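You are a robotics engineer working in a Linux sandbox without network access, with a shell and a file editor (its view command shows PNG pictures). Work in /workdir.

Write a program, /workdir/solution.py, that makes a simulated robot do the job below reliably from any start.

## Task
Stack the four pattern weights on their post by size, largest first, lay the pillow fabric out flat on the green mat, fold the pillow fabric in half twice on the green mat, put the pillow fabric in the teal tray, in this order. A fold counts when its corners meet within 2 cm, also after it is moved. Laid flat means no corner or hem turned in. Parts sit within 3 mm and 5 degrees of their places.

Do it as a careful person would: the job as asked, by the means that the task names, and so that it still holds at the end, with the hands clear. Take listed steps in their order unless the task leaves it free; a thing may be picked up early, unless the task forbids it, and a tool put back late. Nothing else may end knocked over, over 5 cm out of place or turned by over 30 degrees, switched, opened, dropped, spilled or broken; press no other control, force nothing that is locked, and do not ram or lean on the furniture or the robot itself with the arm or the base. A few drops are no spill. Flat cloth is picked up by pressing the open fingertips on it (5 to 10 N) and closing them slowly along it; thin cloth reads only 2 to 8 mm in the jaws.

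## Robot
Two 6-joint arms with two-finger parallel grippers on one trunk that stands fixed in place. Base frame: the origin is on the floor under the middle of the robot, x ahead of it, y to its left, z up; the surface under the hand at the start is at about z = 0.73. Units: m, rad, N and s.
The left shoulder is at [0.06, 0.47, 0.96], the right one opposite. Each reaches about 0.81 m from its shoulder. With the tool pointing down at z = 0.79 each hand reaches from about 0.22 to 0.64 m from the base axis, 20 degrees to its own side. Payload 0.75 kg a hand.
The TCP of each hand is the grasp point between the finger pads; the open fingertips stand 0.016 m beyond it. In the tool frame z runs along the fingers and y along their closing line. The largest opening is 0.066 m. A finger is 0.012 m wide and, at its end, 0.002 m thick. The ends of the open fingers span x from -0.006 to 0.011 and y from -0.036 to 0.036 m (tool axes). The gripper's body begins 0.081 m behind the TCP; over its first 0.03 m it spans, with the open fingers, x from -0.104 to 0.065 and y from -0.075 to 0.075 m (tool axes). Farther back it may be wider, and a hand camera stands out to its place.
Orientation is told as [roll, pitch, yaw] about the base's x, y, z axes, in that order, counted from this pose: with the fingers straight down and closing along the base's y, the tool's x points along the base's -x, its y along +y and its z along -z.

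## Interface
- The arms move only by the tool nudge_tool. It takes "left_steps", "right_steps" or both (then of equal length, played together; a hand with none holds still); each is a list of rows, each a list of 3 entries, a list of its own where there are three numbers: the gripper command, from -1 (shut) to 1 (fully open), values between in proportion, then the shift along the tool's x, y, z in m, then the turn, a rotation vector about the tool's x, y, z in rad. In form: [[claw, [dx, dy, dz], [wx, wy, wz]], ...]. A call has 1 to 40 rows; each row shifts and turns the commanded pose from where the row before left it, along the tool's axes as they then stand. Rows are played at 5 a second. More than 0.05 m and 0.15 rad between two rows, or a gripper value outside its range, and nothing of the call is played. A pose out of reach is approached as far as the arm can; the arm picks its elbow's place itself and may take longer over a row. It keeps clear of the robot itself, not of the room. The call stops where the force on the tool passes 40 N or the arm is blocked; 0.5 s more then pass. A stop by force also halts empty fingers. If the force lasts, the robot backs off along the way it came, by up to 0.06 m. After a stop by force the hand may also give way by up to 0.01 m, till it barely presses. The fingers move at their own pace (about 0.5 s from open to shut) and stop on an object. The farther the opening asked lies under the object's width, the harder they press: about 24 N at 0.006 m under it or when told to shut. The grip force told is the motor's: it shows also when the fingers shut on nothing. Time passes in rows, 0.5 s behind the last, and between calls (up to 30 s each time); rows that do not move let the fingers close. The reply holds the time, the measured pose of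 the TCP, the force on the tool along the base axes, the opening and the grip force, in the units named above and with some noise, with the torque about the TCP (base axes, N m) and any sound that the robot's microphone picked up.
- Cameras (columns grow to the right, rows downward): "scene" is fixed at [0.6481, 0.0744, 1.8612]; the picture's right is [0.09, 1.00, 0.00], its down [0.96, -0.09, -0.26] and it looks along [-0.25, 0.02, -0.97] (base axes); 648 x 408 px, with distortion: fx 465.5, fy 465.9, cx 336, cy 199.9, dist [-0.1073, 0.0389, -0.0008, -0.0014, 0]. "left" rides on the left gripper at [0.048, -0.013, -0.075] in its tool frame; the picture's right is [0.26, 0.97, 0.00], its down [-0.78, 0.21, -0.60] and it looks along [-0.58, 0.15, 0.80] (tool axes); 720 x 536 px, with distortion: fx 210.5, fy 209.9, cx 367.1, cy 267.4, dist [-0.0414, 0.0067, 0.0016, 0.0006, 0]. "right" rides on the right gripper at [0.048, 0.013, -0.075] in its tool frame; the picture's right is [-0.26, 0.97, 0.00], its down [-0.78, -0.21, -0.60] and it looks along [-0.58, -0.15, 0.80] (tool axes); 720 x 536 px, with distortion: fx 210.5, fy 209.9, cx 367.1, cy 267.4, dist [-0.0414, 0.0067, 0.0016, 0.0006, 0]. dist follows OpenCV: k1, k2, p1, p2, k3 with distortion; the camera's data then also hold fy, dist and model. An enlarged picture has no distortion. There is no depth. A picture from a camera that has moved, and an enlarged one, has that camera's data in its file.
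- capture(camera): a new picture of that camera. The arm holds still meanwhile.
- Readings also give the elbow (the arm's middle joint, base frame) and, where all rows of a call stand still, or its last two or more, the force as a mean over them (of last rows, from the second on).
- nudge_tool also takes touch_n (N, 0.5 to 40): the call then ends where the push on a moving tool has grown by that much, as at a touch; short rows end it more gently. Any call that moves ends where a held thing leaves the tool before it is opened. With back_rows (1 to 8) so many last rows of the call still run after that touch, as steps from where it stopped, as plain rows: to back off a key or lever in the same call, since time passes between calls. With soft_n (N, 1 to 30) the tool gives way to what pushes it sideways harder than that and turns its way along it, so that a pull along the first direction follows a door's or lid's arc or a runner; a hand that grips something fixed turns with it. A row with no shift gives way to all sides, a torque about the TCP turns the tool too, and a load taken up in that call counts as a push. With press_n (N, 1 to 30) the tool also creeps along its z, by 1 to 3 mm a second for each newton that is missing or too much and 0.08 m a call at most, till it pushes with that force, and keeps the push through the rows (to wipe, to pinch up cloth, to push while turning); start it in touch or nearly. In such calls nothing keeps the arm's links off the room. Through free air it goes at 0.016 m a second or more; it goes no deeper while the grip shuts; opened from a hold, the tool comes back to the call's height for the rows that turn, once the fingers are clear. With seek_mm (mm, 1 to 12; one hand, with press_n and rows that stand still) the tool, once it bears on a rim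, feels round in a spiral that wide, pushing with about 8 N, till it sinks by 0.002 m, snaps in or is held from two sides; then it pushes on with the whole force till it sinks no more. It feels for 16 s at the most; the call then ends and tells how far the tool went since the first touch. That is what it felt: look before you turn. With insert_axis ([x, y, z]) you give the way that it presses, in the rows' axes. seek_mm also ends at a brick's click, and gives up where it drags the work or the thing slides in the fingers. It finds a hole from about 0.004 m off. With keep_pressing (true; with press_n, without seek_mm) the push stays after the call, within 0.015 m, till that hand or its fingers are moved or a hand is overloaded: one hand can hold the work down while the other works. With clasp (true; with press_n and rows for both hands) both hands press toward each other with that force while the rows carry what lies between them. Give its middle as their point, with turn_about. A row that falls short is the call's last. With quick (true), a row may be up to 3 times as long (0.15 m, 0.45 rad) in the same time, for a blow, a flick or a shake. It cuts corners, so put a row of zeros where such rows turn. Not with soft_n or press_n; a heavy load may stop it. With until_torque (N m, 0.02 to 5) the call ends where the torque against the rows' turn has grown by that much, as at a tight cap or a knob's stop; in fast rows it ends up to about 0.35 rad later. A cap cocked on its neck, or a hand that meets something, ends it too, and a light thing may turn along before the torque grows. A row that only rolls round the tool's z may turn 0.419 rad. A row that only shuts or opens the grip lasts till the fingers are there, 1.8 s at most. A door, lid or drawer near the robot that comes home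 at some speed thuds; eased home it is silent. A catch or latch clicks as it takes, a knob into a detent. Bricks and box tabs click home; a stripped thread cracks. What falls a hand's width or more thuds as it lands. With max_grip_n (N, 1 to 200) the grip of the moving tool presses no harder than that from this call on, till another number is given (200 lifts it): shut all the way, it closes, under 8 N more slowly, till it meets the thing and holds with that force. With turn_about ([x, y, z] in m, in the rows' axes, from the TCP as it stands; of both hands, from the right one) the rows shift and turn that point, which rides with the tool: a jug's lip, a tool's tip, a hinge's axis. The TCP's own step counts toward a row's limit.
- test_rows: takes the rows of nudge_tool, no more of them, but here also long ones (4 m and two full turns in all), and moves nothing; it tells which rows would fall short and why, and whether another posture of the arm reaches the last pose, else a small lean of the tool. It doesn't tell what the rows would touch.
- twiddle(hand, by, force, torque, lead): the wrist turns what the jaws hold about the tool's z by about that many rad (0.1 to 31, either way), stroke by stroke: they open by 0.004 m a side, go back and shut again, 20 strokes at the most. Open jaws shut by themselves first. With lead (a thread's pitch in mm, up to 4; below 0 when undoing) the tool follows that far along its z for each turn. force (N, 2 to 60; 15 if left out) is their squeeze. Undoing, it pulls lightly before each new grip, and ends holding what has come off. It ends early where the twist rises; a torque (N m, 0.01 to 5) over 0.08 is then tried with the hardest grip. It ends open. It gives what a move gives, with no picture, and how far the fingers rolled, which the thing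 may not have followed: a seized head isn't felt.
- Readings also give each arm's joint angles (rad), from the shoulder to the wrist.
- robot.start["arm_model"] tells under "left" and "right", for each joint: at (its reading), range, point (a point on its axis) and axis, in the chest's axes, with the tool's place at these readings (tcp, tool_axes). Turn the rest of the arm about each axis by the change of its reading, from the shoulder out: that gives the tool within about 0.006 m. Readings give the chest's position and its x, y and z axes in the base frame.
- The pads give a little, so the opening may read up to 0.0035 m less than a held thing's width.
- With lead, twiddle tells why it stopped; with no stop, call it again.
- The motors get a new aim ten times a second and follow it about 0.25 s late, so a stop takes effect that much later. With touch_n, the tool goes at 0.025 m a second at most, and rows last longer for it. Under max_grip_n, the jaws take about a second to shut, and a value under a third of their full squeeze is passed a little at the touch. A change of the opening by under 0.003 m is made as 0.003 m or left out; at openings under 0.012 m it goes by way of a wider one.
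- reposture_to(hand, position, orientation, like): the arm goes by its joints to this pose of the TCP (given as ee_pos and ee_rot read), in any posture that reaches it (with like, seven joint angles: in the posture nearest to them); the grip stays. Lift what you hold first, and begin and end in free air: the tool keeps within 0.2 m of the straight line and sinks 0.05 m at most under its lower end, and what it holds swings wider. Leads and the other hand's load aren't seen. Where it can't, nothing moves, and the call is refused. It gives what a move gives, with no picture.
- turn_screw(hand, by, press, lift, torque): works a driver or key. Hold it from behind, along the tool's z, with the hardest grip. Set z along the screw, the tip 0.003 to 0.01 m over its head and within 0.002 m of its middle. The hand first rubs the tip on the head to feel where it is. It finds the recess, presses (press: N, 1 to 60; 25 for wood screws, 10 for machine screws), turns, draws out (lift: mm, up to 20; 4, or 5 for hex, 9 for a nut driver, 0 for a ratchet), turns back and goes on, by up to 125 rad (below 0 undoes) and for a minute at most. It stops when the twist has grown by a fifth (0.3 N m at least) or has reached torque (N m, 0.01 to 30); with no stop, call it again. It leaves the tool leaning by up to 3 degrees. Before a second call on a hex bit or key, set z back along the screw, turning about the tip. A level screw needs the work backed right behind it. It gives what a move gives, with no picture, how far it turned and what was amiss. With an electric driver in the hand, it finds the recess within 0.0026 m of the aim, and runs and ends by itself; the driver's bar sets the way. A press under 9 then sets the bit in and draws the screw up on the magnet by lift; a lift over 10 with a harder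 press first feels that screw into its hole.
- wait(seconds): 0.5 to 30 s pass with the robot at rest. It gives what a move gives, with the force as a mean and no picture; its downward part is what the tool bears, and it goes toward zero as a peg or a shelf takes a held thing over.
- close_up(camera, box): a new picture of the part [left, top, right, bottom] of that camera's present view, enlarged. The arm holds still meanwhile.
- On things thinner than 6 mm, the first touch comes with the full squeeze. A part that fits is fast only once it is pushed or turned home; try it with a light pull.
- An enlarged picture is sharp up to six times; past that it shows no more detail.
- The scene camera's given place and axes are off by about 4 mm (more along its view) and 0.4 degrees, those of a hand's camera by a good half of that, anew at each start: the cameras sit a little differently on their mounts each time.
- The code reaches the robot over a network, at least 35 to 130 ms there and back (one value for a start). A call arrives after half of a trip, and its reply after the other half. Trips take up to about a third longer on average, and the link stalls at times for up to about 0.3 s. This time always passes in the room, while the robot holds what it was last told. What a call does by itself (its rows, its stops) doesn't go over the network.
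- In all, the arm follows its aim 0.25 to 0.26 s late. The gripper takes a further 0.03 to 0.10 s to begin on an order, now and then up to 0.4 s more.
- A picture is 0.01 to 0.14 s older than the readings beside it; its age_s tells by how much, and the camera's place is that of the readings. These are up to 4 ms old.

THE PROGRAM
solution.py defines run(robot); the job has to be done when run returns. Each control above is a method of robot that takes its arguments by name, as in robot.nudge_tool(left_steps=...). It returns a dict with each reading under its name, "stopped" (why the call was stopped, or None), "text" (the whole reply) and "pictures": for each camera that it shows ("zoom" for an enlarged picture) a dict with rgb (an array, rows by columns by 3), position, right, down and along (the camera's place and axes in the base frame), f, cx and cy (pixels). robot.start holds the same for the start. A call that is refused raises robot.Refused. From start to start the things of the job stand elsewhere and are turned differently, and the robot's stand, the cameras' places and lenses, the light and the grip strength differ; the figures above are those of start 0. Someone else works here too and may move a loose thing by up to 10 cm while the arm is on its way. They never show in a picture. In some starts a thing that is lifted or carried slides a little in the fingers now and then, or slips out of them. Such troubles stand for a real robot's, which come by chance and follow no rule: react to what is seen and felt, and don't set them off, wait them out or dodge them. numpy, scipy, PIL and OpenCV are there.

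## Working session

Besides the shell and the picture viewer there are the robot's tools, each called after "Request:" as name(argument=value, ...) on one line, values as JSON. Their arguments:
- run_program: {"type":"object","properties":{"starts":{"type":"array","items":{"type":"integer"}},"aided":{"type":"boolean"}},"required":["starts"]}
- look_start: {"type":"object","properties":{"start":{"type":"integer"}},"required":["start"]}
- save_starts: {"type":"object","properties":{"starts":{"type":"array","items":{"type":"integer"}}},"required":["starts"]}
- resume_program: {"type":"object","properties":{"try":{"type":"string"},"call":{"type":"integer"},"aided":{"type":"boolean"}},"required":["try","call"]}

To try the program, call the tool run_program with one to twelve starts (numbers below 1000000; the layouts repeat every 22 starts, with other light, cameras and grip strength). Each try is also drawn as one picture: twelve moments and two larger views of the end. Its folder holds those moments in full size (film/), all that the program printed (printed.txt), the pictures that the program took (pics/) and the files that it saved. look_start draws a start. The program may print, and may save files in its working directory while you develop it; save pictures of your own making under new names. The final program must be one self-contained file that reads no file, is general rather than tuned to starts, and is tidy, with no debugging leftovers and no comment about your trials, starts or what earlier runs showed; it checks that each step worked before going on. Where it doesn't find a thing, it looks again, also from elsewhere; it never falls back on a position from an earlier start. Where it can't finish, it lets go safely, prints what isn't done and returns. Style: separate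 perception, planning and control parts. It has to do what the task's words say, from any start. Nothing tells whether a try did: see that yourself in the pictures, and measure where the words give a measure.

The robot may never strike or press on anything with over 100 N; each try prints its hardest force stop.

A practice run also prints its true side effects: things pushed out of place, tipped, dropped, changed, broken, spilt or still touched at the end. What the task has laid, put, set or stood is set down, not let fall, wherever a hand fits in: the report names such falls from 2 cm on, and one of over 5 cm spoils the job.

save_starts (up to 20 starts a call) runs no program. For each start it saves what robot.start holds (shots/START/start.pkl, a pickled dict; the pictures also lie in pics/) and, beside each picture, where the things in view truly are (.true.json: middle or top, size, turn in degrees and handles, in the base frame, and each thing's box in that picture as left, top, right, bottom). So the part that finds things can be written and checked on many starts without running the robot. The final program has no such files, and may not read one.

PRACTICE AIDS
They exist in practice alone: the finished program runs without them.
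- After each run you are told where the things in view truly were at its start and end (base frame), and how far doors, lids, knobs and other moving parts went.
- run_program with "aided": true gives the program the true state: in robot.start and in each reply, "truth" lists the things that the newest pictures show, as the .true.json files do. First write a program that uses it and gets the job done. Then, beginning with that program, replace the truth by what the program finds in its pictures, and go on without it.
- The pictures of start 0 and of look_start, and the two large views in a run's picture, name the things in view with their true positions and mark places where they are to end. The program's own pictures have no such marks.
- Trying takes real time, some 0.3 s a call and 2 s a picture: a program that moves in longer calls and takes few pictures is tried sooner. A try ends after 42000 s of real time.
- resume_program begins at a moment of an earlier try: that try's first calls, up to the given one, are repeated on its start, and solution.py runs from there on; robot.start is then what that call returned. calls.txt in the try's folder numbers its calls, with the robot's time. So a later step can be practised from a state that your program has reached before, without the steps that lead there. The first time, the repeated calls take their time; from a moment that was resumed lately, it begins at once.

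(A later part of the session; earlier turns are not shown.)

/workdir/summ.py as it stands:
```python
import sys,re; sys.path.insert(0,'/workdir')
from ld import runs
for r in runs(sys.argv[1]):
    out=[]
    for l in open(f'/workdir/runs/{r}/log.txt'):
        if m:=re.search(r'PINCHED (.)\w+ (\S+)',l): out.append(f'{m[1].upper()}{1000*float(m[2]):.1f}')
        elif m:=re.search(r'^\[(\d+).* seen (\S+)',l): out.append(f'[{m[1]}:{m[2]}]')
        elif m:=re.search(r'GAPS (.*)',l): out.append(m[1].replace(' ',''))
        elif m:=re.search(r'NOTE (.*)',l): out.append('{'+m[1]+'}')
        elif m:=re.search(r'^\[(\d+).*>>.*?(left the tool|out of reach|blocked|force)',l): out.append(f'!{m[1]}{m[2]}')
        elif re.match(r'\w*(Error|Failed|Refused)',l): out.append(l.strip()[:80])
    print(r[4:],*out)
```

```bash
cd /workdir; python3 summ.py '026*' | cut -c1-1100
```

```text
start0 [39:0.0309] {1 0.0 2.9} L4.9 !48out of reach {hang [[-22,39,-215],[8,90,-63],[-57,85,-243],[-62,-8,-297]]} R1.7 {ask 0.0 chord 0.274} {wide [[-18,173,-171],[31,303,-38],[-85,341,-197],[0,-4,-13]]} [72:0.047] {l2:372 r3:14 0.395 true 3 90} L2.2 !83left the tool {0.36} {long [[-59,-12,-252],[-10,389,-279],[-11,352,-4],[-5,0,-13]]} {0.37} [99:0.1302] [439,308,409,278,530,499] {False 116}
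start1 [39:0.0374] {1 -0.02 0.7} L7.5 {hang [[62,-15,-203],[26,76,-48],[-32,86,-248],[-61,-13,-312]]} R1.7 {ask 0.0 chord 0.289} !60out of reach !63out of reach {MISHAP a hand was stopped on its way} !66out of reach [74:0.0304] {1 -0.02 0.3} L2.0 {hang [[29,-17,-385],[17,44,-54],[24,0,-156],[-9,20,-403]]} R0.0 {ask 0.0 chord 0.387} {wide [[12,389,-390],[5,422,-66],[2,388,-171],[-18,400,-398]]} [104:0.0396] {l3:297 r1:397 0.512 true 67 114} {MISHAP not long}
start2 [39:0.0354] {-1 0.02 0.4} L3.1 !47out of reach {hang [[31,-10,-253],[25,-19,-346],[-49,23,-286],[-12,-48,-116]]} R1.7 {ask 0.0 chord 0.329} {wide [[45,234,-259],[0,-19,7],[-43,135,-204],[13,176,-7]]} [71:0.0376] {l0:439 r1:20 0.224 true 2 93} {MISHAP not long} [80:0.0457] {1 0.02 0.0} L3.4 {hang [[24,-39,-170],[34,-41,-340],[28,-21,-304],[-26,-39,-30]]} R2.0 {ask 0.0 chord 0.326} {wide [[18,119,-38],[-1,-12,-6],[8,126,-210],[-37,262,-20]]} [111:0.0474] {l3:519 r1:14 0.271 true 98 170} {MISHAP not long}
start3 [39:0.0334] {1 0.0 2.4} L4.3 {hang [[61,65,-87],[31,41,-118],[2,29,-285],[-49,8,-315]]} R1.8 {ask 0.0 chord 0.293} {wide [[74,223,-113],[27,328,-104],[1,278,-252],[-1,-18,-1]]} [69:0.0417] {l2:408 r3:20 0.309 true 2 91} {MISHAP not long} [78:0.0691] {1 0.0 0.0} L2.2 {hang [[4,-30,-408],[-26,-3,-49],[29,49,-200],[15,-48,-463]]} R1.3 {ask 0.0 chord 0.445} {wide [[-47,123,-270],[-40,442,-47],[-10,333,-201],[1,-16,-14]]} [108:0.0676] {l2:414 r3:23 0.276 true 3 90} {MISHAP not long}
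start4 [39:0.0369] {1 0.0 1.8} L4.7 {hang [[69,24,-160],[42,21,-103],[-11,6,-276],[-50,67,-306]]} R1.8 {ask 0.0008 chord 0.285} {wide [[29,193,-159],[14,303,-95],[-57,315,-254],[-1,-20,-7]]} [70:0.0555] {l2:367 r3:22 0.387 true 3 92} L2.5 {0.36} {long [[-57,-25,-246],[-3,392,-264],[-58,367,-12],[-15,-14,-4]]} {0.37} [96:0.1284] [429,310,421,239,490,519] {False 125}
start5 [39:0.0353] {-1 -0.02 0.1} L3.2 {hang [[10,11,-316],[27,78,-259],[-18,-7,-149],[30,-90,-170]]} R1.4 {ask 0.0008 chord 0.307} {wide [[1,-16,18],[-25,154,-207],[-33,271,-145],[48,131,-140]]} [70:0.0409] {l1:450 r0:24 0.247 true 2 97} {MISHAP not long} [79:0.051] {1 -0.02 0.0} !83left the tool L2.5 {hang [[62,-17,-344],[-75,0,-160],[63,-13,-109],[17,-72,-297]]} R1.4 {ask 0.0008 chord 0.331} {wide [[2,-21,0],[-42,313,-184],[48,315,-139],[-17,10,-46]]} [112:0.042] {l1:424 r0:21 0.339 true 3 100} {MISHAP not long}
start7 [39:0.0357] {1 0.0 1.8} L4.2 !48out of reach {hang [[-57,-82,-90],[27,80,-107],[-35,79,-273],[-57,8,-312]]} !52out of reach !55out of reach !58out of reach R1.7 {ask 0.0008 chord 0.297} !66out of reach !69out of reach {MISHAP a hand was stopped on its way} [78:0.0378] {1 0.0 0.0} L4.6 !87out of reach {hang [[17,34,-37],[64,-28,-123],[71,-27,-108],[80,-48,-240]]} !91out of reach !94out of reach !97out of reach R0.6 {ask 0.0008 chord 0.24} {wide [[35,242,-58],[27,204,-133],[44,214,-128],[3,-24,26]]} [115:0.0354] {l1:443 r3:36 0.272 true 107 149} {MISHAP not long}
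start8 [39:0.036] {1 0.02 1.3} L3.9 {hang [[83,-43,-85],[16,-58,-223],[-63,42,-351],[-28,-10,-218]]} R1.6 {ask 0.0008 chord 0.334} {wide [[64,264,-90],[62,214,-169],[1,-16,6],[-12,132,17]]} [71:0.039] {l3:584 r2:19 0.173 true 72 130} {MISHAP not long} [80:0.0487] {1 0.02 0.0} L0.7 {hang [[1,198,-546],[39,-84,-546],[23,-233,-541],[54,105,-506]]} !91out of reach !94force !97force R0.7 {ask 0.0008 chord 0.613} {wide [[-6,9,-125],[-12,-74,-194],[60,-24,-261],[-16,-25,-160]]} [115:0.0178] {l2:623 r0:97 0.155 true 6 86} {MISHAP not long}
start10 [39:0.0337] {-1 0.0 0.0} !46left the tool L2.1 {hang [[37,-103,-252],[28,20,-323],[-45,-23,-235],[-12,-73,-118]]} R1.8 {ask 0.0014 chord 0.31} {wide [[12,283,-284],[-1,-17,11],[-41,154,-188],[34,258,-150]]} [74:0.0524] {l0:377 r1:21 0.353 true 3 90} L2.3 {0.37} {long [[-26,354,-8],[-5,-9,12],[135,22,-215],[-12,378,-254]]} {0.37} [96:0.1334] [415,307,427,296,530,506] {False 116}
start13 [39:0.0365] {1 -0.02 2.5} L4.0 !48out of reach {hang [[-18,2,-205],[-17,14,-71],[-86,-45,-196],[59,-24,-290]]} !52out of reach !55out of reach !58out of reach R1.6 {ask 0.0014 chord 0.28} !66out of reach !69out of reach {MISHAP a hand was stopped on its way} [78:0.0435] {1 -0.02 0.0} L4.3 !88out of reach {hang [[-20,62,-355],[-4,11,7],[5,-14,-101],[61,-35,-347]]} !92out of reach !95out of reach R1.6 {ask 0.0014 chord 0.341} !105out of reach !108out of reach {MISHAP a hand was stopped on its way} !111out of reach
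start16 [39:0.0359] {1 0.02 1.6} !44left the tool L1.8 !50out of reach {hang [[-45,-71,-126],[-16,77,-243],[38,31,-410],[71,17,-332]]} !54out of reach !57out of reach !60out of reach R1.6 {ask 0.0014 chord 0.4} !68out of reach {wide [[44,343,-154],[-5,237,-181],[0,-9,-8],[18,70,-33]]} [80:0.0314] {l1:484 r2:12 0.26 true 2 101} {MISHAP not long} [89:0.0497] {1 0.02 0.1} L4.3 !97out of reach {hang [[0,-13,7],[-15,10,-205],[2,-35,-299],[15,-15,-153]]} !101out of reach !104out of reach R1.6 {ask 0.0014 chord 0.279} !114out of reach {wide [[21,257,-17],[-24,177,-207],[0,-22,3],[-15,215,-158]]} [126:0.0353] {l1:468 r2:23 0.237 true 2 101} {MISHAP not long}
start18 [39:0.0343] {-1 0.0 0.0} !43left the tool L2.2 {hang [[4,-18,-335],[-13,78,-268],[-12,-34,-186],[36,-26,-223]]} R1.9 {ask 0.0014 chord 0.314} {wide [[0,-19,-1],[18,306,-271],[9,305,-185],[56,126,-141]]} [72:0.0372] {l1:387 r0:19 0.379 true 4 100} L2.2 {0.36} {long [[-13,-12,2],[-12,366,-16],[36,426,-259],[-1,-6,-256]]} {0.37} [96:0.1302] [423,309,439,288,540,508] {False 122}
```

```bash
cd /workdir && ls && ls src && wc -l src/* && cat e21.py
```

```text
cam.py
core.py
cors.py
dev.py
e1.py
e10.py
e11.py
e12.py
e13.py
e14.py
e15.py
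e16.py
e17.py
e18.py
e19.py
e2.py
e20.py
e21.py
e3.py
e4.py
e5.py
e6.py
e7.py
e8.py
e9.py
ed.py
fitm.py
kin.py
ld.py
mk.py
mont.py
pick.py
pics
reg.py
runs
shots
solution.py
src
start0
summ.py
tmp
tops.py
xb.py
xf.py
xlib.py
00_head.py
10_view.py
15_things.py
20_fabric_view.py
30_arm.py
35_reach.py
38_weight_plan.py
40_fabric_plan.py
50_rig.py
55_hands.py
60_calib.py
65_weights.py
75_fabric.py
80_fold.py
  135 src/00_head.py
  191 src/10_view.py
  119 src/15_things.py
  124 src/20_fabric_view.py
  129 src/30_arm.py
   59 src/35_reach.py
   26 src/38_weight_plan.py
  113 src/40_fabric_plan.py
  165 src/50_rig.py
   97 src/55_hands.py
   58 src/60_calib.py
  140 src/65_weights.py
  166 src/75_fabric.py
   93 src/80_fold.py
 1615 total
STARTS=[0,1,2,3,4,5,8,7,10,13,16,18]
def TC3(): return np.array(Spy.truth['pillow fabric']['own_corners'])+KEEP['off']
def rel(rig,h,tag): log('NOTE',tag,str((1000*(TC3()-rig.tip(h).point)).round().astype(int).tolist()).replace(' ',''))
def side_pose(arm,point,back,aside=0.0,lean=1.4):
    out=heading(bearing(arm.outward(point))+aside); r=length(point[:2]-arm.shoulder[:2])-back
    return Pose(np.r_[arm.shoulder[:2]+r*out,point[2]],hand_axes(out,lean))
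def air_grab(rig,holder,ask):
    h=OTHER[holder]; arm=rig.arms[h]; top=rig.goal(holder).point
    rig.move({h:side_pose(arm,above(top,0.3),0.2)},rest=2); rig.hand_view(h); rel(rig,holder,'hang')
    T=min(TC3(),key=lambda c:c[2]); dz=np.clip(TABLE_Z+0.15-T[2],-0.2,0.08)
    rig.move({holder:reaching(rig.arms[holder],top+dz*UP),h:side_pose(arm,T+dz*UP,0.13,0.14)},rest=3); rig.hand_view(h); T=min(TC3(),key=lambda c:c[2])
    rig.move({h:side_pose(arm,T,0.13,-0.14)},rest=1); rig.hand_view(h); T=min(TC3(),key=lambda c:c[2])
    G=T+0.022*UP
    rig.move({h:[side_pose(arm,G,0.08),side_pose(arm,G,0.03)]},jaws={h:FULL_OPENING}); rig.hand_view(h)
    rig.steer(h,side_pose(arm,G,-0.012)); rig.hand_view(h); where(rig,h)
    rig.set_jaws({h:ask},rows=3); rig.hand_view(h); log('PINCHED',h,rig.opening(h))
    return length(rig.tip(h).point-rig.tip(holder).point)
def chain(rig,table,v,n):
    ahead,across=np.eye(2); spot=plan_spot(table); seen=look_at_fabric(rig,table); ax=seen.box.axes
    side=[1,1,-1][v%3] if n==0 else 1; shift=[0.0,-0.02,0.02,0.0][v%4]
    line=seen.middle+shift*ax[:,0]+side*np.arange(0,0.3,0.002)[:,None]*ax[:,1]; edge=[p for p in line if seen.depth(p)>0][-1]
    place=edge-side*(0.028 if side>0 else 0.04)*ax[:,1]
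    pose,cost=plan_pinch(rig.arms['left'],table,place,None,0.04,1.0); log('NOTE',side,shift,round(cost,1))
    travel(rig,{'left':pose},0.04); pinch(rig,'left',pose)
    hang_from(rig,'left',np.array([0.43,0.03]))
    ask=[0.0,0.0008,0.0014][v//4]; chord=air_grab(rig,'left',ask); log('NOTE ask',ask,'chord',round(chord,3))
    span=min(chord-0.012,0.42); lane=Rectangle(np.array([0.3,spot.middle[1]/2]),None,0.0); F={'left':facing_of(rig.goal('left')),'right':across}
    mid=lambda a,z:{h:above([0.42,lane.middle[1]],z)+SIDE[h]*(span-0.01)/2*np.array([0,np.sin(a),np.cos(a)]) for h in HANDS}
    P=plan_carry(rig.arms,table,F,[mid(0.8,0.36),mid(1.57,0.41)]); P['right'][0]=side_pose(rig.arms['right'],P['right'][0].point,0,0,0.5)
    rig.move(P,0.15)
    carry(rig,table,F,[held_across(lane,0.0,span,0.4)],0.15,rest=3); rig.hand_view('right'); rig.hand_view('left'); rel(rig,'right','wide')
    carry(rig,table,F,[held_across(lane,a,span,z) for a,z in ((0,0.37),(0.31,0.1))],0.15)
    carry(rig,table,F,[{'left':above(rig.goal('left').point,0.04)}]); let_go(rig,['left'],0.04); park(rig,['left'])
    seen=look_at_fabric(rig,table); corner=seen.tip_toward(-ahead); d=length(above(corner.place)-rig.goal('right').point)
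    log('NOTE',held_corners(rig),round(d,3),'true',round(1000*length(TC()-corner.place).min()),round(np.degrees(corner.angle)))
    if abs(d-0.40)>0.06: raise Mishap('not long')
    skews={'right':0.0,'left':take_tip(rig,table,'left',corner,hem_bite('left',-1),ahead-across)}; S=0.37
    carry(rig,table,{h:facing_of(rig.goal(h)) for h in HANDS},[{h:above(rig.goal(h).point,0.14) for h in HANDS}],0.15)
    hold_out(rig,table,spot,skews,-1,[(0.0,S-0.005,0.37)]); rig.hand_view('right'); rig.hand_view('left'); rel(rig,'right','long')
    hold_out(rig,table,spot,skews,-1,[(short-0.14,S,z) for short,z in landing(0.3,0.008)]); rig.hand_view('right')
    unpinch(rig,['left']); brush_off(rig,['right'],-0.02*(ahead+across),0.05); rig.hand_view('right')
def main(robot):
    rig=Rig(robot); table=Table(calibrate(rig)); v=variant(rig,STARTS)
    for n in range(2):
        park(rig); survey(rig,table)
        try: chain(rig,table,v,n)
        except Mishap as e:
            log('NOTE MISHAP',e); set_down(rig,table); continue
        park(rig); seen=look_at_fabric(rig,table); gaps(); log('NOTE',seen.is_flat(),round(Spy.t)); break
```

```bash
cd /workdir && cat src/00_head* src/10_view* src/15_things* src/20_fabric_view*
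```

```text
"""Stack the pattern weights on their post, then spread, fold and put away the pillow fabric.

Parts, in order: geometry, perception (pictures to places), planning (places to
hand poses), control (hand poses to robot calls) and the job that ties them up.

All places are told in the base frame as pinned to the cutting mat: its inch grid
is the target against which the scene camera and both arms are calibrated.
"""
import re
from collections import namedtuple
from itertools import product

import cv2
import numpy as np
from scipy import ndimage
from scipy.interpolate import interp1d
from scipy.optimize import least_squares
from scipy.spatial.transform import Rotation

HANDS = ("left", "right")
OTHER = {"left": "right", "right": "left"}
SIDE = {"left": 1.0, "right": -1.0}
TABLE_Z = 0.73
GRID_PITCH = 0.0254
MAT_SIZE = np.array([0.42, 0.52])
FULL_OPENING = 0.066
FINGERTIP = np.array([0.003, 0.0, 0.0155])  # from the TCP, in tool axes
FABRIC_SIZE = np.array([0.31, 0.435])
WEIGHT_DIAMETERS = (0.058, 0.050, 0.042, 0.034)
WEIGHT_THICKNESS = 0.014
WEIGHT_HOLE = 0.011
WEIGHT_UNDER_TIPS = 0.0025  # how far a held weight stands out below the fingertips
POST_BASE_DIAMETER = 0.09
POST_BASE_HEIGHT = 0.012
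POST_HEIGHT = 0.084
TRAVEL_HEIGHT = 0.125
PINCH_PUSH = 9.0
FABRIC_GRIP = 0.002  # the opening that holds the fabric without creasing it for good
HEM_SPAN = 0.35  # between two hands that hold a long hem taut by its gathered ends
SCOOP_RUN_UP = 0.008  # how far outside a hem the outer finger is set down
SCOOP_TILT = 0.05
TOOL_DOWN = np.diag([-1.0, 1.0, -1.0])
UP = np.array([0.0, 0.0, 1.0])


class StepFailed(Exception):
    """A step of the job cannot be completed."""


class Mishap(Exception):
    """The fabric has not gone as meant, and has to be taken up afresh."""


# ======================================================================== geometry

Pose = namedtuple("Pose", "point axes")


def turn(vector):
    """Rotation matrix of a rotation vector."""
    return cv2.Rodrigues(np.asarray(vector, float))[0]


def turn_vector(matrix):
    return Rotation.from_matrix(matrix).as_rotvec()


def length(vectors):
    return np.linalg.norm(vectors, axis=-1)


def unit(vectors):
    return np.asarray(vectors) / np.maximum(length(vectors), 1e-9)[..., None]


def bearing(vector):
    return float(np.arctan2(vector[1], vector[0]))


def wrapped(angle):
    return (angle + np.pi) % (2 * np.pi) - np.pi


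def heading(angle):
    return np.stack([np.cos(angle), np.sin(angle)], -1)


def leftward(vector):
    """A plane vector turned by a quarter turn."""
    return np.array([-vector[1], vector[0]])


def above(places, height=0.0):
    """Points at a height over the table."""
    places = np.asarray(places, float)[..., :2]
    return np.concatenate([places, np.full_like(places[..., :1], TABLE_Z + height)], -1)


def blend(first, second, share):
    swing = turn_vector(first.axes.T @ second.axes)
    return Pose(first.point + share * (second.point - first.point), first.axes @ turn(share * swing))


class Rectangle(namedtuple("Rectangle", "middle size yaw")):
    """A rectangle on the table; its first axis is the one nearer to the base's x."""

    @classmethod
    def around(cls, places):
        middle, size, degrees = cv2.minAreaRect(np.float32(places[:, :2] * 1000))
        quarters = round(degrees / 90)
        size = size[::-1] if quarters % 2 else size
        return cls(np.array(middle) / 1000, np.array(size) / 1000, np.radians(degrees - 90 * quarters))

    @property
    def axes(self):
        return np.array([heading(self.yaw), leftward(heading(self.yaw))]).T

    @property
    def corners(self):
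        return self.place(np.array([[-1, -1], [1, -1], [1, 1], [-1, 1]]) * self.size / 2)

    def grown(self, margin):
        return self._replace(size=self.size + 2 * margin)

    def place(self, local):
        return self.middle + np.asarray(local) @ self.axes.T

    def local(self, places):
        return (np.asarray(places)[..., :2] - self.middle) @ self.axes

    def depth(self, places):
        """How far places lie inside the outline; negative outside."""
        return (self.size / 2 - np.abs(self.local(places))).min(-1)


# ====================================================================== perception

class View:
    """A picture with the pose and the lens of its camera."""

    def __init__(self, picture):
        self.rgb = np.ascontiguousarray(picture["rgb"], np.uint8)
        axes = np.array([picture["right"], picture["down"], picture["along"]]).T
        self.pose = Pose(np.array(picture["position"], float), turn(turn_vector(axes)))
        self.focal = np.array([picture["f"], picture.get("fy", picture["f"])], float)
        self.centre = np.array([picture["cx"], picture["cy"]], float)
        self.distortion = np.array(picture.get("dist", np.zeros(5)), float)

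    @property
    def size(self):
        return np.array(self.rgb.shape[1::-1])

    def pixels(self, points):
        """Where points show in the picture; far outside it for those out of view."""
        local = (np.asarray(points) - self.pose.point) @ self.pose.axes
        x, y = np.moveaxis(np.clip(local[..., :2] / np.maximum(local[..., 2:], 1e-4), -4, 4), -1, 0)
        k1, k2, p1, p2, k3 = self.distortion
        r = x * x + y * y
        gain = 1 + r * (k1 + r * (k2 + r * k3))
        bent = [x * gain + 2 * p1 * x * y + p2 * (r + 2 * x * x),
                y * gain + 2 * p2 * x * y + p1 * (r + 2 * y * y)]
        return self.centre + self.focal * np.stack(bent, -1)

    def rays(self, pixels):
        lens = np.array([[self.focal[0], 0, self.centre[0]], [0, self.focal[1], self.centre[1]], [0, 0, 1]])
        flat = cv2.undistortPointsIter(np.asarray(pixels, float).reshape(-1, 1, 2), lens, self.distortion,
                                       None, None, (cv2.TERM_CRITERIA_COUNT, 25, 0)).reshape(-1, 2)
        return unit(np.c_[flat, np.ones(len(flat))] @ self.pose.axes.T)

    def box_around(self, points):
        """The part of the picture that holds these points: left, top, right, bottom."""
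        pixels = self.pixels(points)
        low = np.clip(np.floor(pixels.min(0)), 0, self.size - 16)
        high = np.clip(np.ceil(pixels.max(0)), low + 16, self.size)
        return [int(value) for value in (*low, *high)]

    def sample(self, points, image=None):
        """Colours (or another image's values) at a two-way array of points; zero out of view."""
        pixels = np.float32(np.clip(self.pixels(points), -9, 9999))
        return cv2.remap(self.rgb if image is None else image, pixels[..., 0], pixels[..., 1], cv2.INTER_LINEAR)


def hit_level(origin, rays, height=0.0):
    """Where rays meet the level plane at a height over the table."""
    return origin[:2] + rays[:, :2] * ((TABLE_Z + height - origin[2]) / rays[:, 2:])


class TopView:
    """A picture redrawn as a square map of a level plane: rows run along x, columns along y."""

    def __init__(self, view, middle, reach, step, height=0.0):
        self.step = step
        self.origin = np.asarray(middle)[:2] - reach
        count = int(round(2 * reach / step)) + 1
        self.places = self.origin + step * np.moveaxis(np.mgrid[:count, :count], 0, -1)
        self.rgb = view.sample(above(self.places, height))

    def disc(self, diameter):
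        width = 2 * int(round(diameter / self.step / 2)) + 1
        return cv2.getStructuringElement(cv2.MORPH_ELLIPSE, (width, width))

    def opened(self, mask, diameter):
        return cv2.morphologyEx(np.uint8(mask), cv2.MORPH_OPEN, self.disc(diameter)) > 0

    def closed(self, mask, diameter):
        return cv2.morphologyEx(np.uint8(mask), cv2.MORPH_CLOSE, self.disc(diameter)) > 0

    def area(self, mask):
        return np.count_nonzero(mask) * self.step ** 2

    def patches(self, mask, least_area):
        """The mask's connected parts with their holes filled, largest first."""
        labels, _ = ndimage.label(mask)
        areas = np.bincount(labels.ravel())[1:] * self.step ** 2
        return [ndimage.binary_fill_holes(labels == k + 1) for k in np.argsort(-areas) if areas[k] >= least_area]

    def outline(self, mask):
        """Places along the rim of a patch, anticlockwise."""
        rims, _ = cv2.findContours(np.uint8(mask), cv2.RETR_EXTERNAL, cv2.CHAIN_APPROX_NONE)
        return self.origin + self.step * max(rims, key=len)[:, 0, ::-1]


def hue_saturation_value(rgb):
    """Hue in degrees; saturation and value from 0 to 1."""
    return cv2.split(cv2.cvtColor(cv2.GaussianBlur(np.float32(rgb) / 255, (0, 0), 1.0), cv2.COLOR_RGB2HSV))


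def mat_coloured(rgb):
    hue, saturation, value = hue_saturation_value(rgb)
    return (hue > 100) & (hue < 172) & (saturation > 0.1) & (value > 0.14)


def wood_coloured(rgb):
    hue, saturation, value = hue_saturation_value(rgb)
    return (hue > 24) & (hue < 65) & (saturation > 0.08) & (value > 0.45)


def find_mat(view):
    top = TopView(view, (0.5, 0.0), 0.6, 0.002)
    for patch in top.patches(top.opened(top.closed(mat_coloured(top.rgb), 0.006), 0.02), 0.1):
        seen = Rectangle.around(top.outline(patch))
        if np.abs(seen.size - MAT_SIZE).max() < 0.03:
            return seen._replace(size=MAT_SIZE)
    return None


def grid_line_pixels(rgb):
    """Pixels on the middles of the mat's pale lines, and the lines' directions there."""
    on_mat = cv2.morphologyEx(np.uint8(mat_coloured(rgb)), cv2.MORPH_CLOSE, np.ones((3, 3)))
    on_mat = cv2.erode(on_mat, np.ones((9, 9))) > 0
    light = cv2.GaussianBlur(np.log(np.float32(rgb).mean(2) + 10), (0, 0), 1.3)
    dy, dx = np.gradient(light)
    (dxy, dxx), dyy = np.gradient(dx), np.gradient(dy, axis=0)
    crest = np.maximum(np.hypot((dxx - dyy) / 2, dxy) - (dxx + dyy) / 2, 1e-9) * on_mat + 1e-9
    if on_mat.sum() < 2000:
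        return np.zeros((0, 2)), np.zeros((0, 2))
    at = np.nonzero(crest > min(0.008, np.percentile(crest[on_mat], 85)))
    sine, cosine = (cv2.GaussianBlur(part * crest ** 2, (0, 0), 2)[at] for part in (-2 * dxy, dyy - dxx))
    across = heading(np.arctan2(sine, cosine) / 2)
    offset = (dx[at] * across[:, 0] + dy[at] * across[:, 1]) / crest[at]
    keep = np.nonzero(np.abs(offset) < 0.6)[0]
    keep = keep[::len(keep) // 2500 + 1]
    return (np.c_[at[1], at[0]] + across * offset[:, None])[keep], across[keep, ::-1] * [1, -1]


def camera_pose_on_mat(view, mat, far_off=False):
    """The camera's true pose, from the grid in its picture and its rough pose; None if unclear.

    far_off: the rough pose may be wrong by several degrees and by whole cells."""
    pixels, along = grid_line_pixels(view.rgb)
    if len(pixels) < 400:
        return None
    mat_axes = turn(mat.yaw * UP)
    rays = view.rays(pixels) @ mat_axes
    normals = unit(np.cross(rays, view.rays(pixels + along) @ mat_axes))
    swing = np.zeros(3)
    for scale in (0.08, 0.03) if far_off else ():
        swing = least_squares(lambda w: np.abs(normals @ turn(w).T)[:, :2].min(1), swing,
                              loss="arctan", f_scale=scale).x
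    slant = np.abs(normals @ turn(swing).T)[:, :2]
    keep = (slant.min(1) < 0.1) & (rays[:, 2] < -0.45)
    rays, axis = rays[keep], slant[keep].argmax(1)
    if np.bincount(axis, minlength=2).min() < 100:
        return None

    def in_cells(guess):
        places = hit_level(guess[3:], rays @ turn(guess[:3]).T)
        return places[np.arange(len(axis)), axis] / GRID_PITCH - 0.5

    def miss(guess):
        off_line = (in_cells(guess) + 0.5) % 1 - 0.5
        return off_line * GRID_PITCH * rays[:, 2] ** 2 * view.focal[0] / (guess[5] - TABLE_Z)

    def phases(guess):
        waves = np.exp(2j * np.pi * in_cells(guess))
        return np.array([waves[axis == k].mean() for k in (0, 1)])

    rough = mat.local(view.pose.point)
    guess = max((np.r_[swing, rough, view.pose.point[2] + rise] for rise in np.arange(-0.02, 0.02, 0.001)),
                key=lambda option: np.abs(phases(option)).sum())
    guess[3:5] -= np.angle(phases(guess)) / (2 * np.pi) * GRID_PITCH
    for scale in (2.0, 0.7):
        guess = least_squares(miss, guess, loss="arctan", f_scale=scale, x_scale="jac", max_nfev=60).x
    if np.mean(np.abs(miss(guess)) < 0.7) < 0.75 or length(guess[:3]) > 0.25:
        return None
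    axes = mat_axes @ turn(guess[:3]) @ mat_axes.T @ view.pose.axes
    guess[3:5] -= np.round((guess[3:5] - rough) / GRID_PITCH) * GRID_PITCH
    pose = Pose(np.r_[mat.place(guess[3:5]), guess[5]], axes)
    return match_mat_outline(view, mat, pose) if far_off else pose


def match_mat_outline(view, mat, pose):
    """Shift a camera pose by the whole grid cells that make the mat's outline fit its picture."""
    rows, columns = np.mgrid[2:view.size[1]:5, 2:view.size[0]:5].reshape(2, -1)
    rays = view.rays(np.c_[columns, rows]) @ view.pose.axes @ pose.axes.T
    green, wood = (hit_level(pose.point, rays[test(view.rgb)[rows, columns] & (rays[:, 2] < -0.3)])
                   for test in (mat_coloured, wood_coloured))

    def misfit(shift):
        wrong = np.sum(mat.depth(green + shift) < -0.003) + np.sum(mat.depth(wood + shift) > 0.003)
        return wrong + 10 * length(shift) / GRID_PITCH

    shift = min((mat.axes @ cells * GRID_PITCH for cells in product((-1, 0, 1), repeat=2)), key=misfit)
    return Pose(pose.point + np.r_[shift, 0], pose.axes)


class EdgeMap(TopView):
    """A map in which outlines are sought: each place tells how clearly, and which way, an edge runs there."""

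    def __init__(self, view, middle, spread, size, step, height):
        super().__init__(view, middle, spread + size / 2 + 4 * step, step, height)
        light = np.log(cv2.GaussianBlur(np.float32(self.rgb), (0, 0), 1.2) + 25)
        along_x, along_y = np.gradient(light, axis=(0, 1))
        doubled = ((along_x + 1j * along_y) ** 2).sum(-1)
        self.edges = doubled / (np.abs(doubled) + 0.04 * np.sqrt(np.abs(doubled)) + 1e-4)
        self.edges[ndimage.binary_dilation(self.rgb.max(-1) == 0, iterations=4)] = 0
        self.sought = length(self.places - np.asarray(middle)[:2]) <= spread

    def match(self, outline, normals):
        """The place about which an outline fits best, and how well, from 0 to 1."""
        cells = np.round(outline / self.step).astype(int)
        half = np.abs(cells).max()
        stencil = np.zeros((2 * half + 1, 2 * half + 1), complex)
        np.add.at(stencil, tuple((cells + half).T), np.exp(2j * normals) / len(normals))
        scores = sum(cv2.filter2D(np.float32(part(self.edges)), -1, np.float32(part(stencil)))
                     for part in (np.real, np.imag))
        best = np.unravel_index(np.argmax(scores * self.sought), scores.shape)
        around = tuple(slice(max(index - 2, 0), index + 3) for index in best)
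        weights = np.maximum(scores[around] - 0.9 * scores[best], 1e-9)
        return np.average(self.places[around].reshape(-1, 2), axis=0, weights=weights.ravel()), float(scores[best])


def find_disc(view, near, spread, diameters, height, step=0.001):
    """The middle of level, concentric circles near a place, and how well they show."""
    angles = np.tile(np.linspace(0, 2 * np.pi, 720, endpoint=False), len(diameters))
    outline = heading(angles) * np.repeat(diameters, 720)[:, None] / 2
    return EdgeMap(view, near, spread, max(diameters), step, height).match(outline, angles)


def find_rim(view, near, spread, size, height):
    """The rim of a tray or basket near a place, and how well it shows."""
    edges = EdgeMap(view, near, spread, length(size), 0.002, height)
    run = np.linspace(-0.43, 0.43, 100)
    sides = np.concatenate([np.c_[np.full_like(run, side), run] for side in (-0.5, 0.5)])
    outline, normals = np.r_[sides, sides[:, ::-1]] * size, np.repeat([0, np.pi / 2], len(sides))

    def best_of(yaws):
        return max((edges.match(outline @ turn(yaw * UP)[:2, :2].T, normals + yaw) + (yaw,) for yaw in yaws),
                   key=lambda fit: fit[1])

    middle, score, yaw = best_of(best_of(np.arange(-0.78, 0.78, 0.03))[2] + np.arange(-0.02, 0.021, 0.01))
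    return Rectangle(middle, np.array(size), yaw), score


def teal_patch(view):
    """The middle of the largest teal thing on the table."""
    top = TopView(view, (0.5, 0.0), 0.75, 0.003, 0.02)
    hue, saturation, value = hue_saturation_value(top.rgb)
    patches = top.patches(top.closed((hue > 176) & (hue < 215) & (saturation > 0.22) & (value > 0.15), 0.01), 0.004)
    return Rectangle.around(top.outline(max(patches, key=np.sum))).middle if patches else None


def find_weight(view, diameter, near, spread, foot, step=0.0007):
    """The middle of a weight that lies at a height over the table, and how well it shows."""
    return find_disc(view, near, spread, [diameter, diameter, WEIGHT_HOLE], foot + WEIGHT_THICKNESS, step)


def find_post(view, near, spread, step=0.0005, least_score=0.45):
    middle, score = find_disc(view, near, spread, [POST_BASE_DIAMETER], POST_BASE_HEIGHT, step)
    log('post', middle, round(score, 2), off_truth('weight post', middle))  #dev
    return middle if score > least_score else None


Obstacle = namedtuple("Obstacle", "outline height")
Vessel = namedtuple("Vessel", "rim_size wall height floor")
VESSELS = {"teal tray": Vessel((0.197, 0.257), 0.003, 0.04, 0.004),
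           "basket": Vessel((0.215, 0.195), 0.005, 0.06, 0.005),
           "weight tray": Vessel((0.17, 0.15), 0.01, 0.012, 0.007)}


class Table:
    """Where things were last seen."""

    def __init__(self, mat):
        self.mat = mat
        self.post = None
        self.weights = {}
        self.vessels = {}

    @property
    def obstacles(self):
        post = [Obstacle(Rectangle(self.post, np.full(2, width), 0.0), height)
                for width, height in ((0.95 * POST_BASE_DIAMETER, POST_BASE_HEIGHT), (0.05, POST_HEIGHT))]
        return list(self.vessels.values()) + post

    def vessel_at(self, place):
        return next((name for name, vessel in self.vessels.items() if vessel.outline.depth(place) > 0), None)

    def floor_at(self, place):
        name = self.vessel_at(place)
        return VESSELS[name].floor if name else 0.0

    def see_post(self, view):
        near, spread = (self.mat.middle, 0.55) if self.post is None else (self.post, 0.2)
        seen = find_post(view, near, spread, 0.002)
        self.post = self.post if seen is None else seen

    def see_vessel(self, view, name, near, spread=0.12):
        kind = VESSELS[name]
        rim, score = find_rim(view, near, spread, kind.rim_size, kind.height)
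        log(name, rim.middle, round(score, 2), off_truth(name, rim.middle))  #dev
        if score > 0.4:
            self.vessels[name] = Obstacle(rim.grown(kind.wall / 2), kind.height)
        return score > 0.4

    def see_weight(self, view, diameter, near, spread, step=0.0007):
        """Look for a loose weight, in its tray or on the table."""
        middle, score = find_weight(view, diameter, near, spread, self.floor_at(near), step)
        middle, score = find_weight(view, diameter, middle, 0.015, self.floor_at(middle), step)
        log('weight', diameter, middle, round(score, 2), off_truth(diameter, middle))  #dev
        if score > 0.66:
            self.weights[diameter] = middle
        return score > 0.66


def tint(rgb):
    """How far colours lie from green toward magenta: about 0 for grey, and the same in light and shade."""
    light = np.log(cv2.GaussianBlur(np.float32(rgb), (0, 0), 1.0) + 12)
    return light @ np.float32([1, -2, 1])


def fabric_patches(top):
    """The parts of a map that show the orange and lavender print, largest first."""
    hue, saturation, value = hue_saturation_value(top.rgb)
    tints = tint(top.rgb)
    orange = (hue > 5) & (hue < 28) & (saturation > 0.4) & (tints > 0.13)
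    if top.area(orange) < 2e-4:
        return []
    bright = value > 0.4 * np.median(value[orange])
    printed = (tints > np.median(tints[orange]) - 0.27) & (bright | (saturation > 0.35))
    printed &= cv2.dilate(np.uint8(orange & bright), top.disc(0.036)) > 0
    return top.patches(top.opened(top.closed(printed, 0.003), 0.003), 4e-4)


Tip = namedtuple("Tip", "place inward angle")


class Silhouette:
    """The fabric's outline on the table."""

    SPACING = 0.002
    OPEN_CORNER = 2.02  # the widest angle that an open corner shows

    def __init__(self, top, patch):
        self.area = top.area(patch)
        self.middle = top.places[patch].mean(0)
        rim = ndimage.gaussian_filter1d(top.outline(patch), 1.5, axis=0, mode="wrap")
        run = np.r_[0, np.cumsum(length(np.diff(rim, axis=0)))]
        self.rim = np.stack([np.interp(np.arange(0, run[-1], self.SPACING), run, part) for part in rim.T], -1)
        self.box = Rectangle.around(self.rim)

    def depth(self, place):
        """How far a place lies inside the outline; negative outside."""
        return cv2.pointPolygonTest(np.float32(self.rim), (float(place[0]), float(place[1])), True)

    def stretch(self, place, distance):
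        """The rim from a place on for some way: anticlockwise, or back if the distance is negative."""
        steps = np.arange(int(abs(distance) / self.SPACING) + 1) * int(np.sign(distance))
        return self.rim[(np.argmin(length(self.rim - place)) + steps) % len(self.rim)]

    def tip_at(self, place):
        ahead, behind = (unit(self.stretch(place, way)[-1] - place) for way in (0.045, -0.045))
        angle = (bearing(behind) - bearing(ahead)) % (2 * np.pi)
        return Tip(place, heading(bearing(ahead) + angle / 2), angle)

    def tip_toward(self, direction):
        return self.tip_at(self.rim[np.argmax(self.rim @ direction)])

    def tips(self):
        """The outline's pointed places, anticlockwise."""
        angles = np.array([self.tip_at(place).angle for place in self.rim])
        sharpest = angles == ndimage.minimum_filter1d(angles, 31, mode="wrap")
        return [self.tip_at(place) for place in self.rim[sharpest & (angles < 2.3)]]

    def corners(self):
        """The four outermost tips: near right, far right, far left, near left."""
        return [self.tip_toward(self.box.axes @ np.sign(self.box.local(corner))) for corner in self.box.corners]

    def nearest(self, place):
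        return self.rim[np.argmin(length(self.rim - place[:2]))]

    def hem(self, way):
        """The corners of the far (1) or the near (-1) hem, by the hand on their side."""
        return dict(zip(("right", "left"), self.corners()[1:3] if way > 0 else self.corners()[::3]))

    def bluntness(self, corner):
        """The angle at a corner's very end: it is wide where the corner is turned in or under."""
        ahead, behind = (unit(self.stretch(corner.place, way)[-1] - corner.place) for way in (0.016, -0.016))
        return float(np.arccos(ahead @ behind))

    def disorder(self, way):
        """Zero for a far (1) or near (-1) hem that lies at full length with open corners, and more the worse it lies."""
        right, left = self.hem(way).values()
        return (max(self.bluntness(right), self.bluntness(left), self.OPEN_CORNER) - self.OPEN_CORNER
                + 10 * max(FABRIC_SIZE[1] - 0.02 - length(left.place - right.place), 0))

    def sides(self):
        """The lengths from corner to corner: right, far, left, near."""
        places = np.array([corner.place for corner in self.corners()])
        return length(np.roll(places, -1, axis=0) - places)

    def deepest_dent(self):
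        """How far the rim falls back behind the straight lines from corner to corner."""
        places = np.array([corner.place for corner in self.corners()])
        return max(-self.depth(place) for place in np.linspace(places, np.roll(places, 1, axis=0), 30).reshape(-1, 2))

    def is_flat(self):
        return (self.area > 0.972 * FABRIC_SIZE.prod() and max(map(self.bluntness, self.corners())) < self.OPEN_CORNER
                and np.all(self.sides() > np.tile(FABRIC_SIZE, 2) - 0.02) and self.deepest_dent() < 0.013)


def tip_near(view, tip):
    """A tip of the fabric as a closer picture shows it; None if it is gone."""
    top = TopView(view, tip.place, 0.13, 0.001, 0.002)
    patches = fabric_patches(top)
    if not patches:
        return None
    seen = Silhouette(top, patches[0])
    near = seen.rim[length(seen.rim - tip.place) < 0.022]
    return tip._replace(place=near[np.argmin(near @ tip.inward)]) if len(near) else None


def corner_near(view, near, outward):
    """The outermost place of the fabric in a diagonal direction, near where a corner should be."""
    top = TopView(view, near, 0.1, 0.001, 0.003)
    patches = fabric_patches(top)
    if not patches:
        return None
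    place = Silhouette(top, patches[0]).tip_toward(outward).place + 0.002 * unit(outward)
    return place if np.abs(place - near).max() < 0.085 else None


def fabric_extent(view):
    """A rectangle around the fabric, wherever it is on the table; None if it is not to be seen."""
    top = TopView(view, (0.5, 0.0), 0.75, 0.002, 0.02)
    patches = [patch for patch in fabric_patches(top) if top.area(patch) > 0.004]
    return Rectangle.around(top.outline(patches[0])) if patches else None
```

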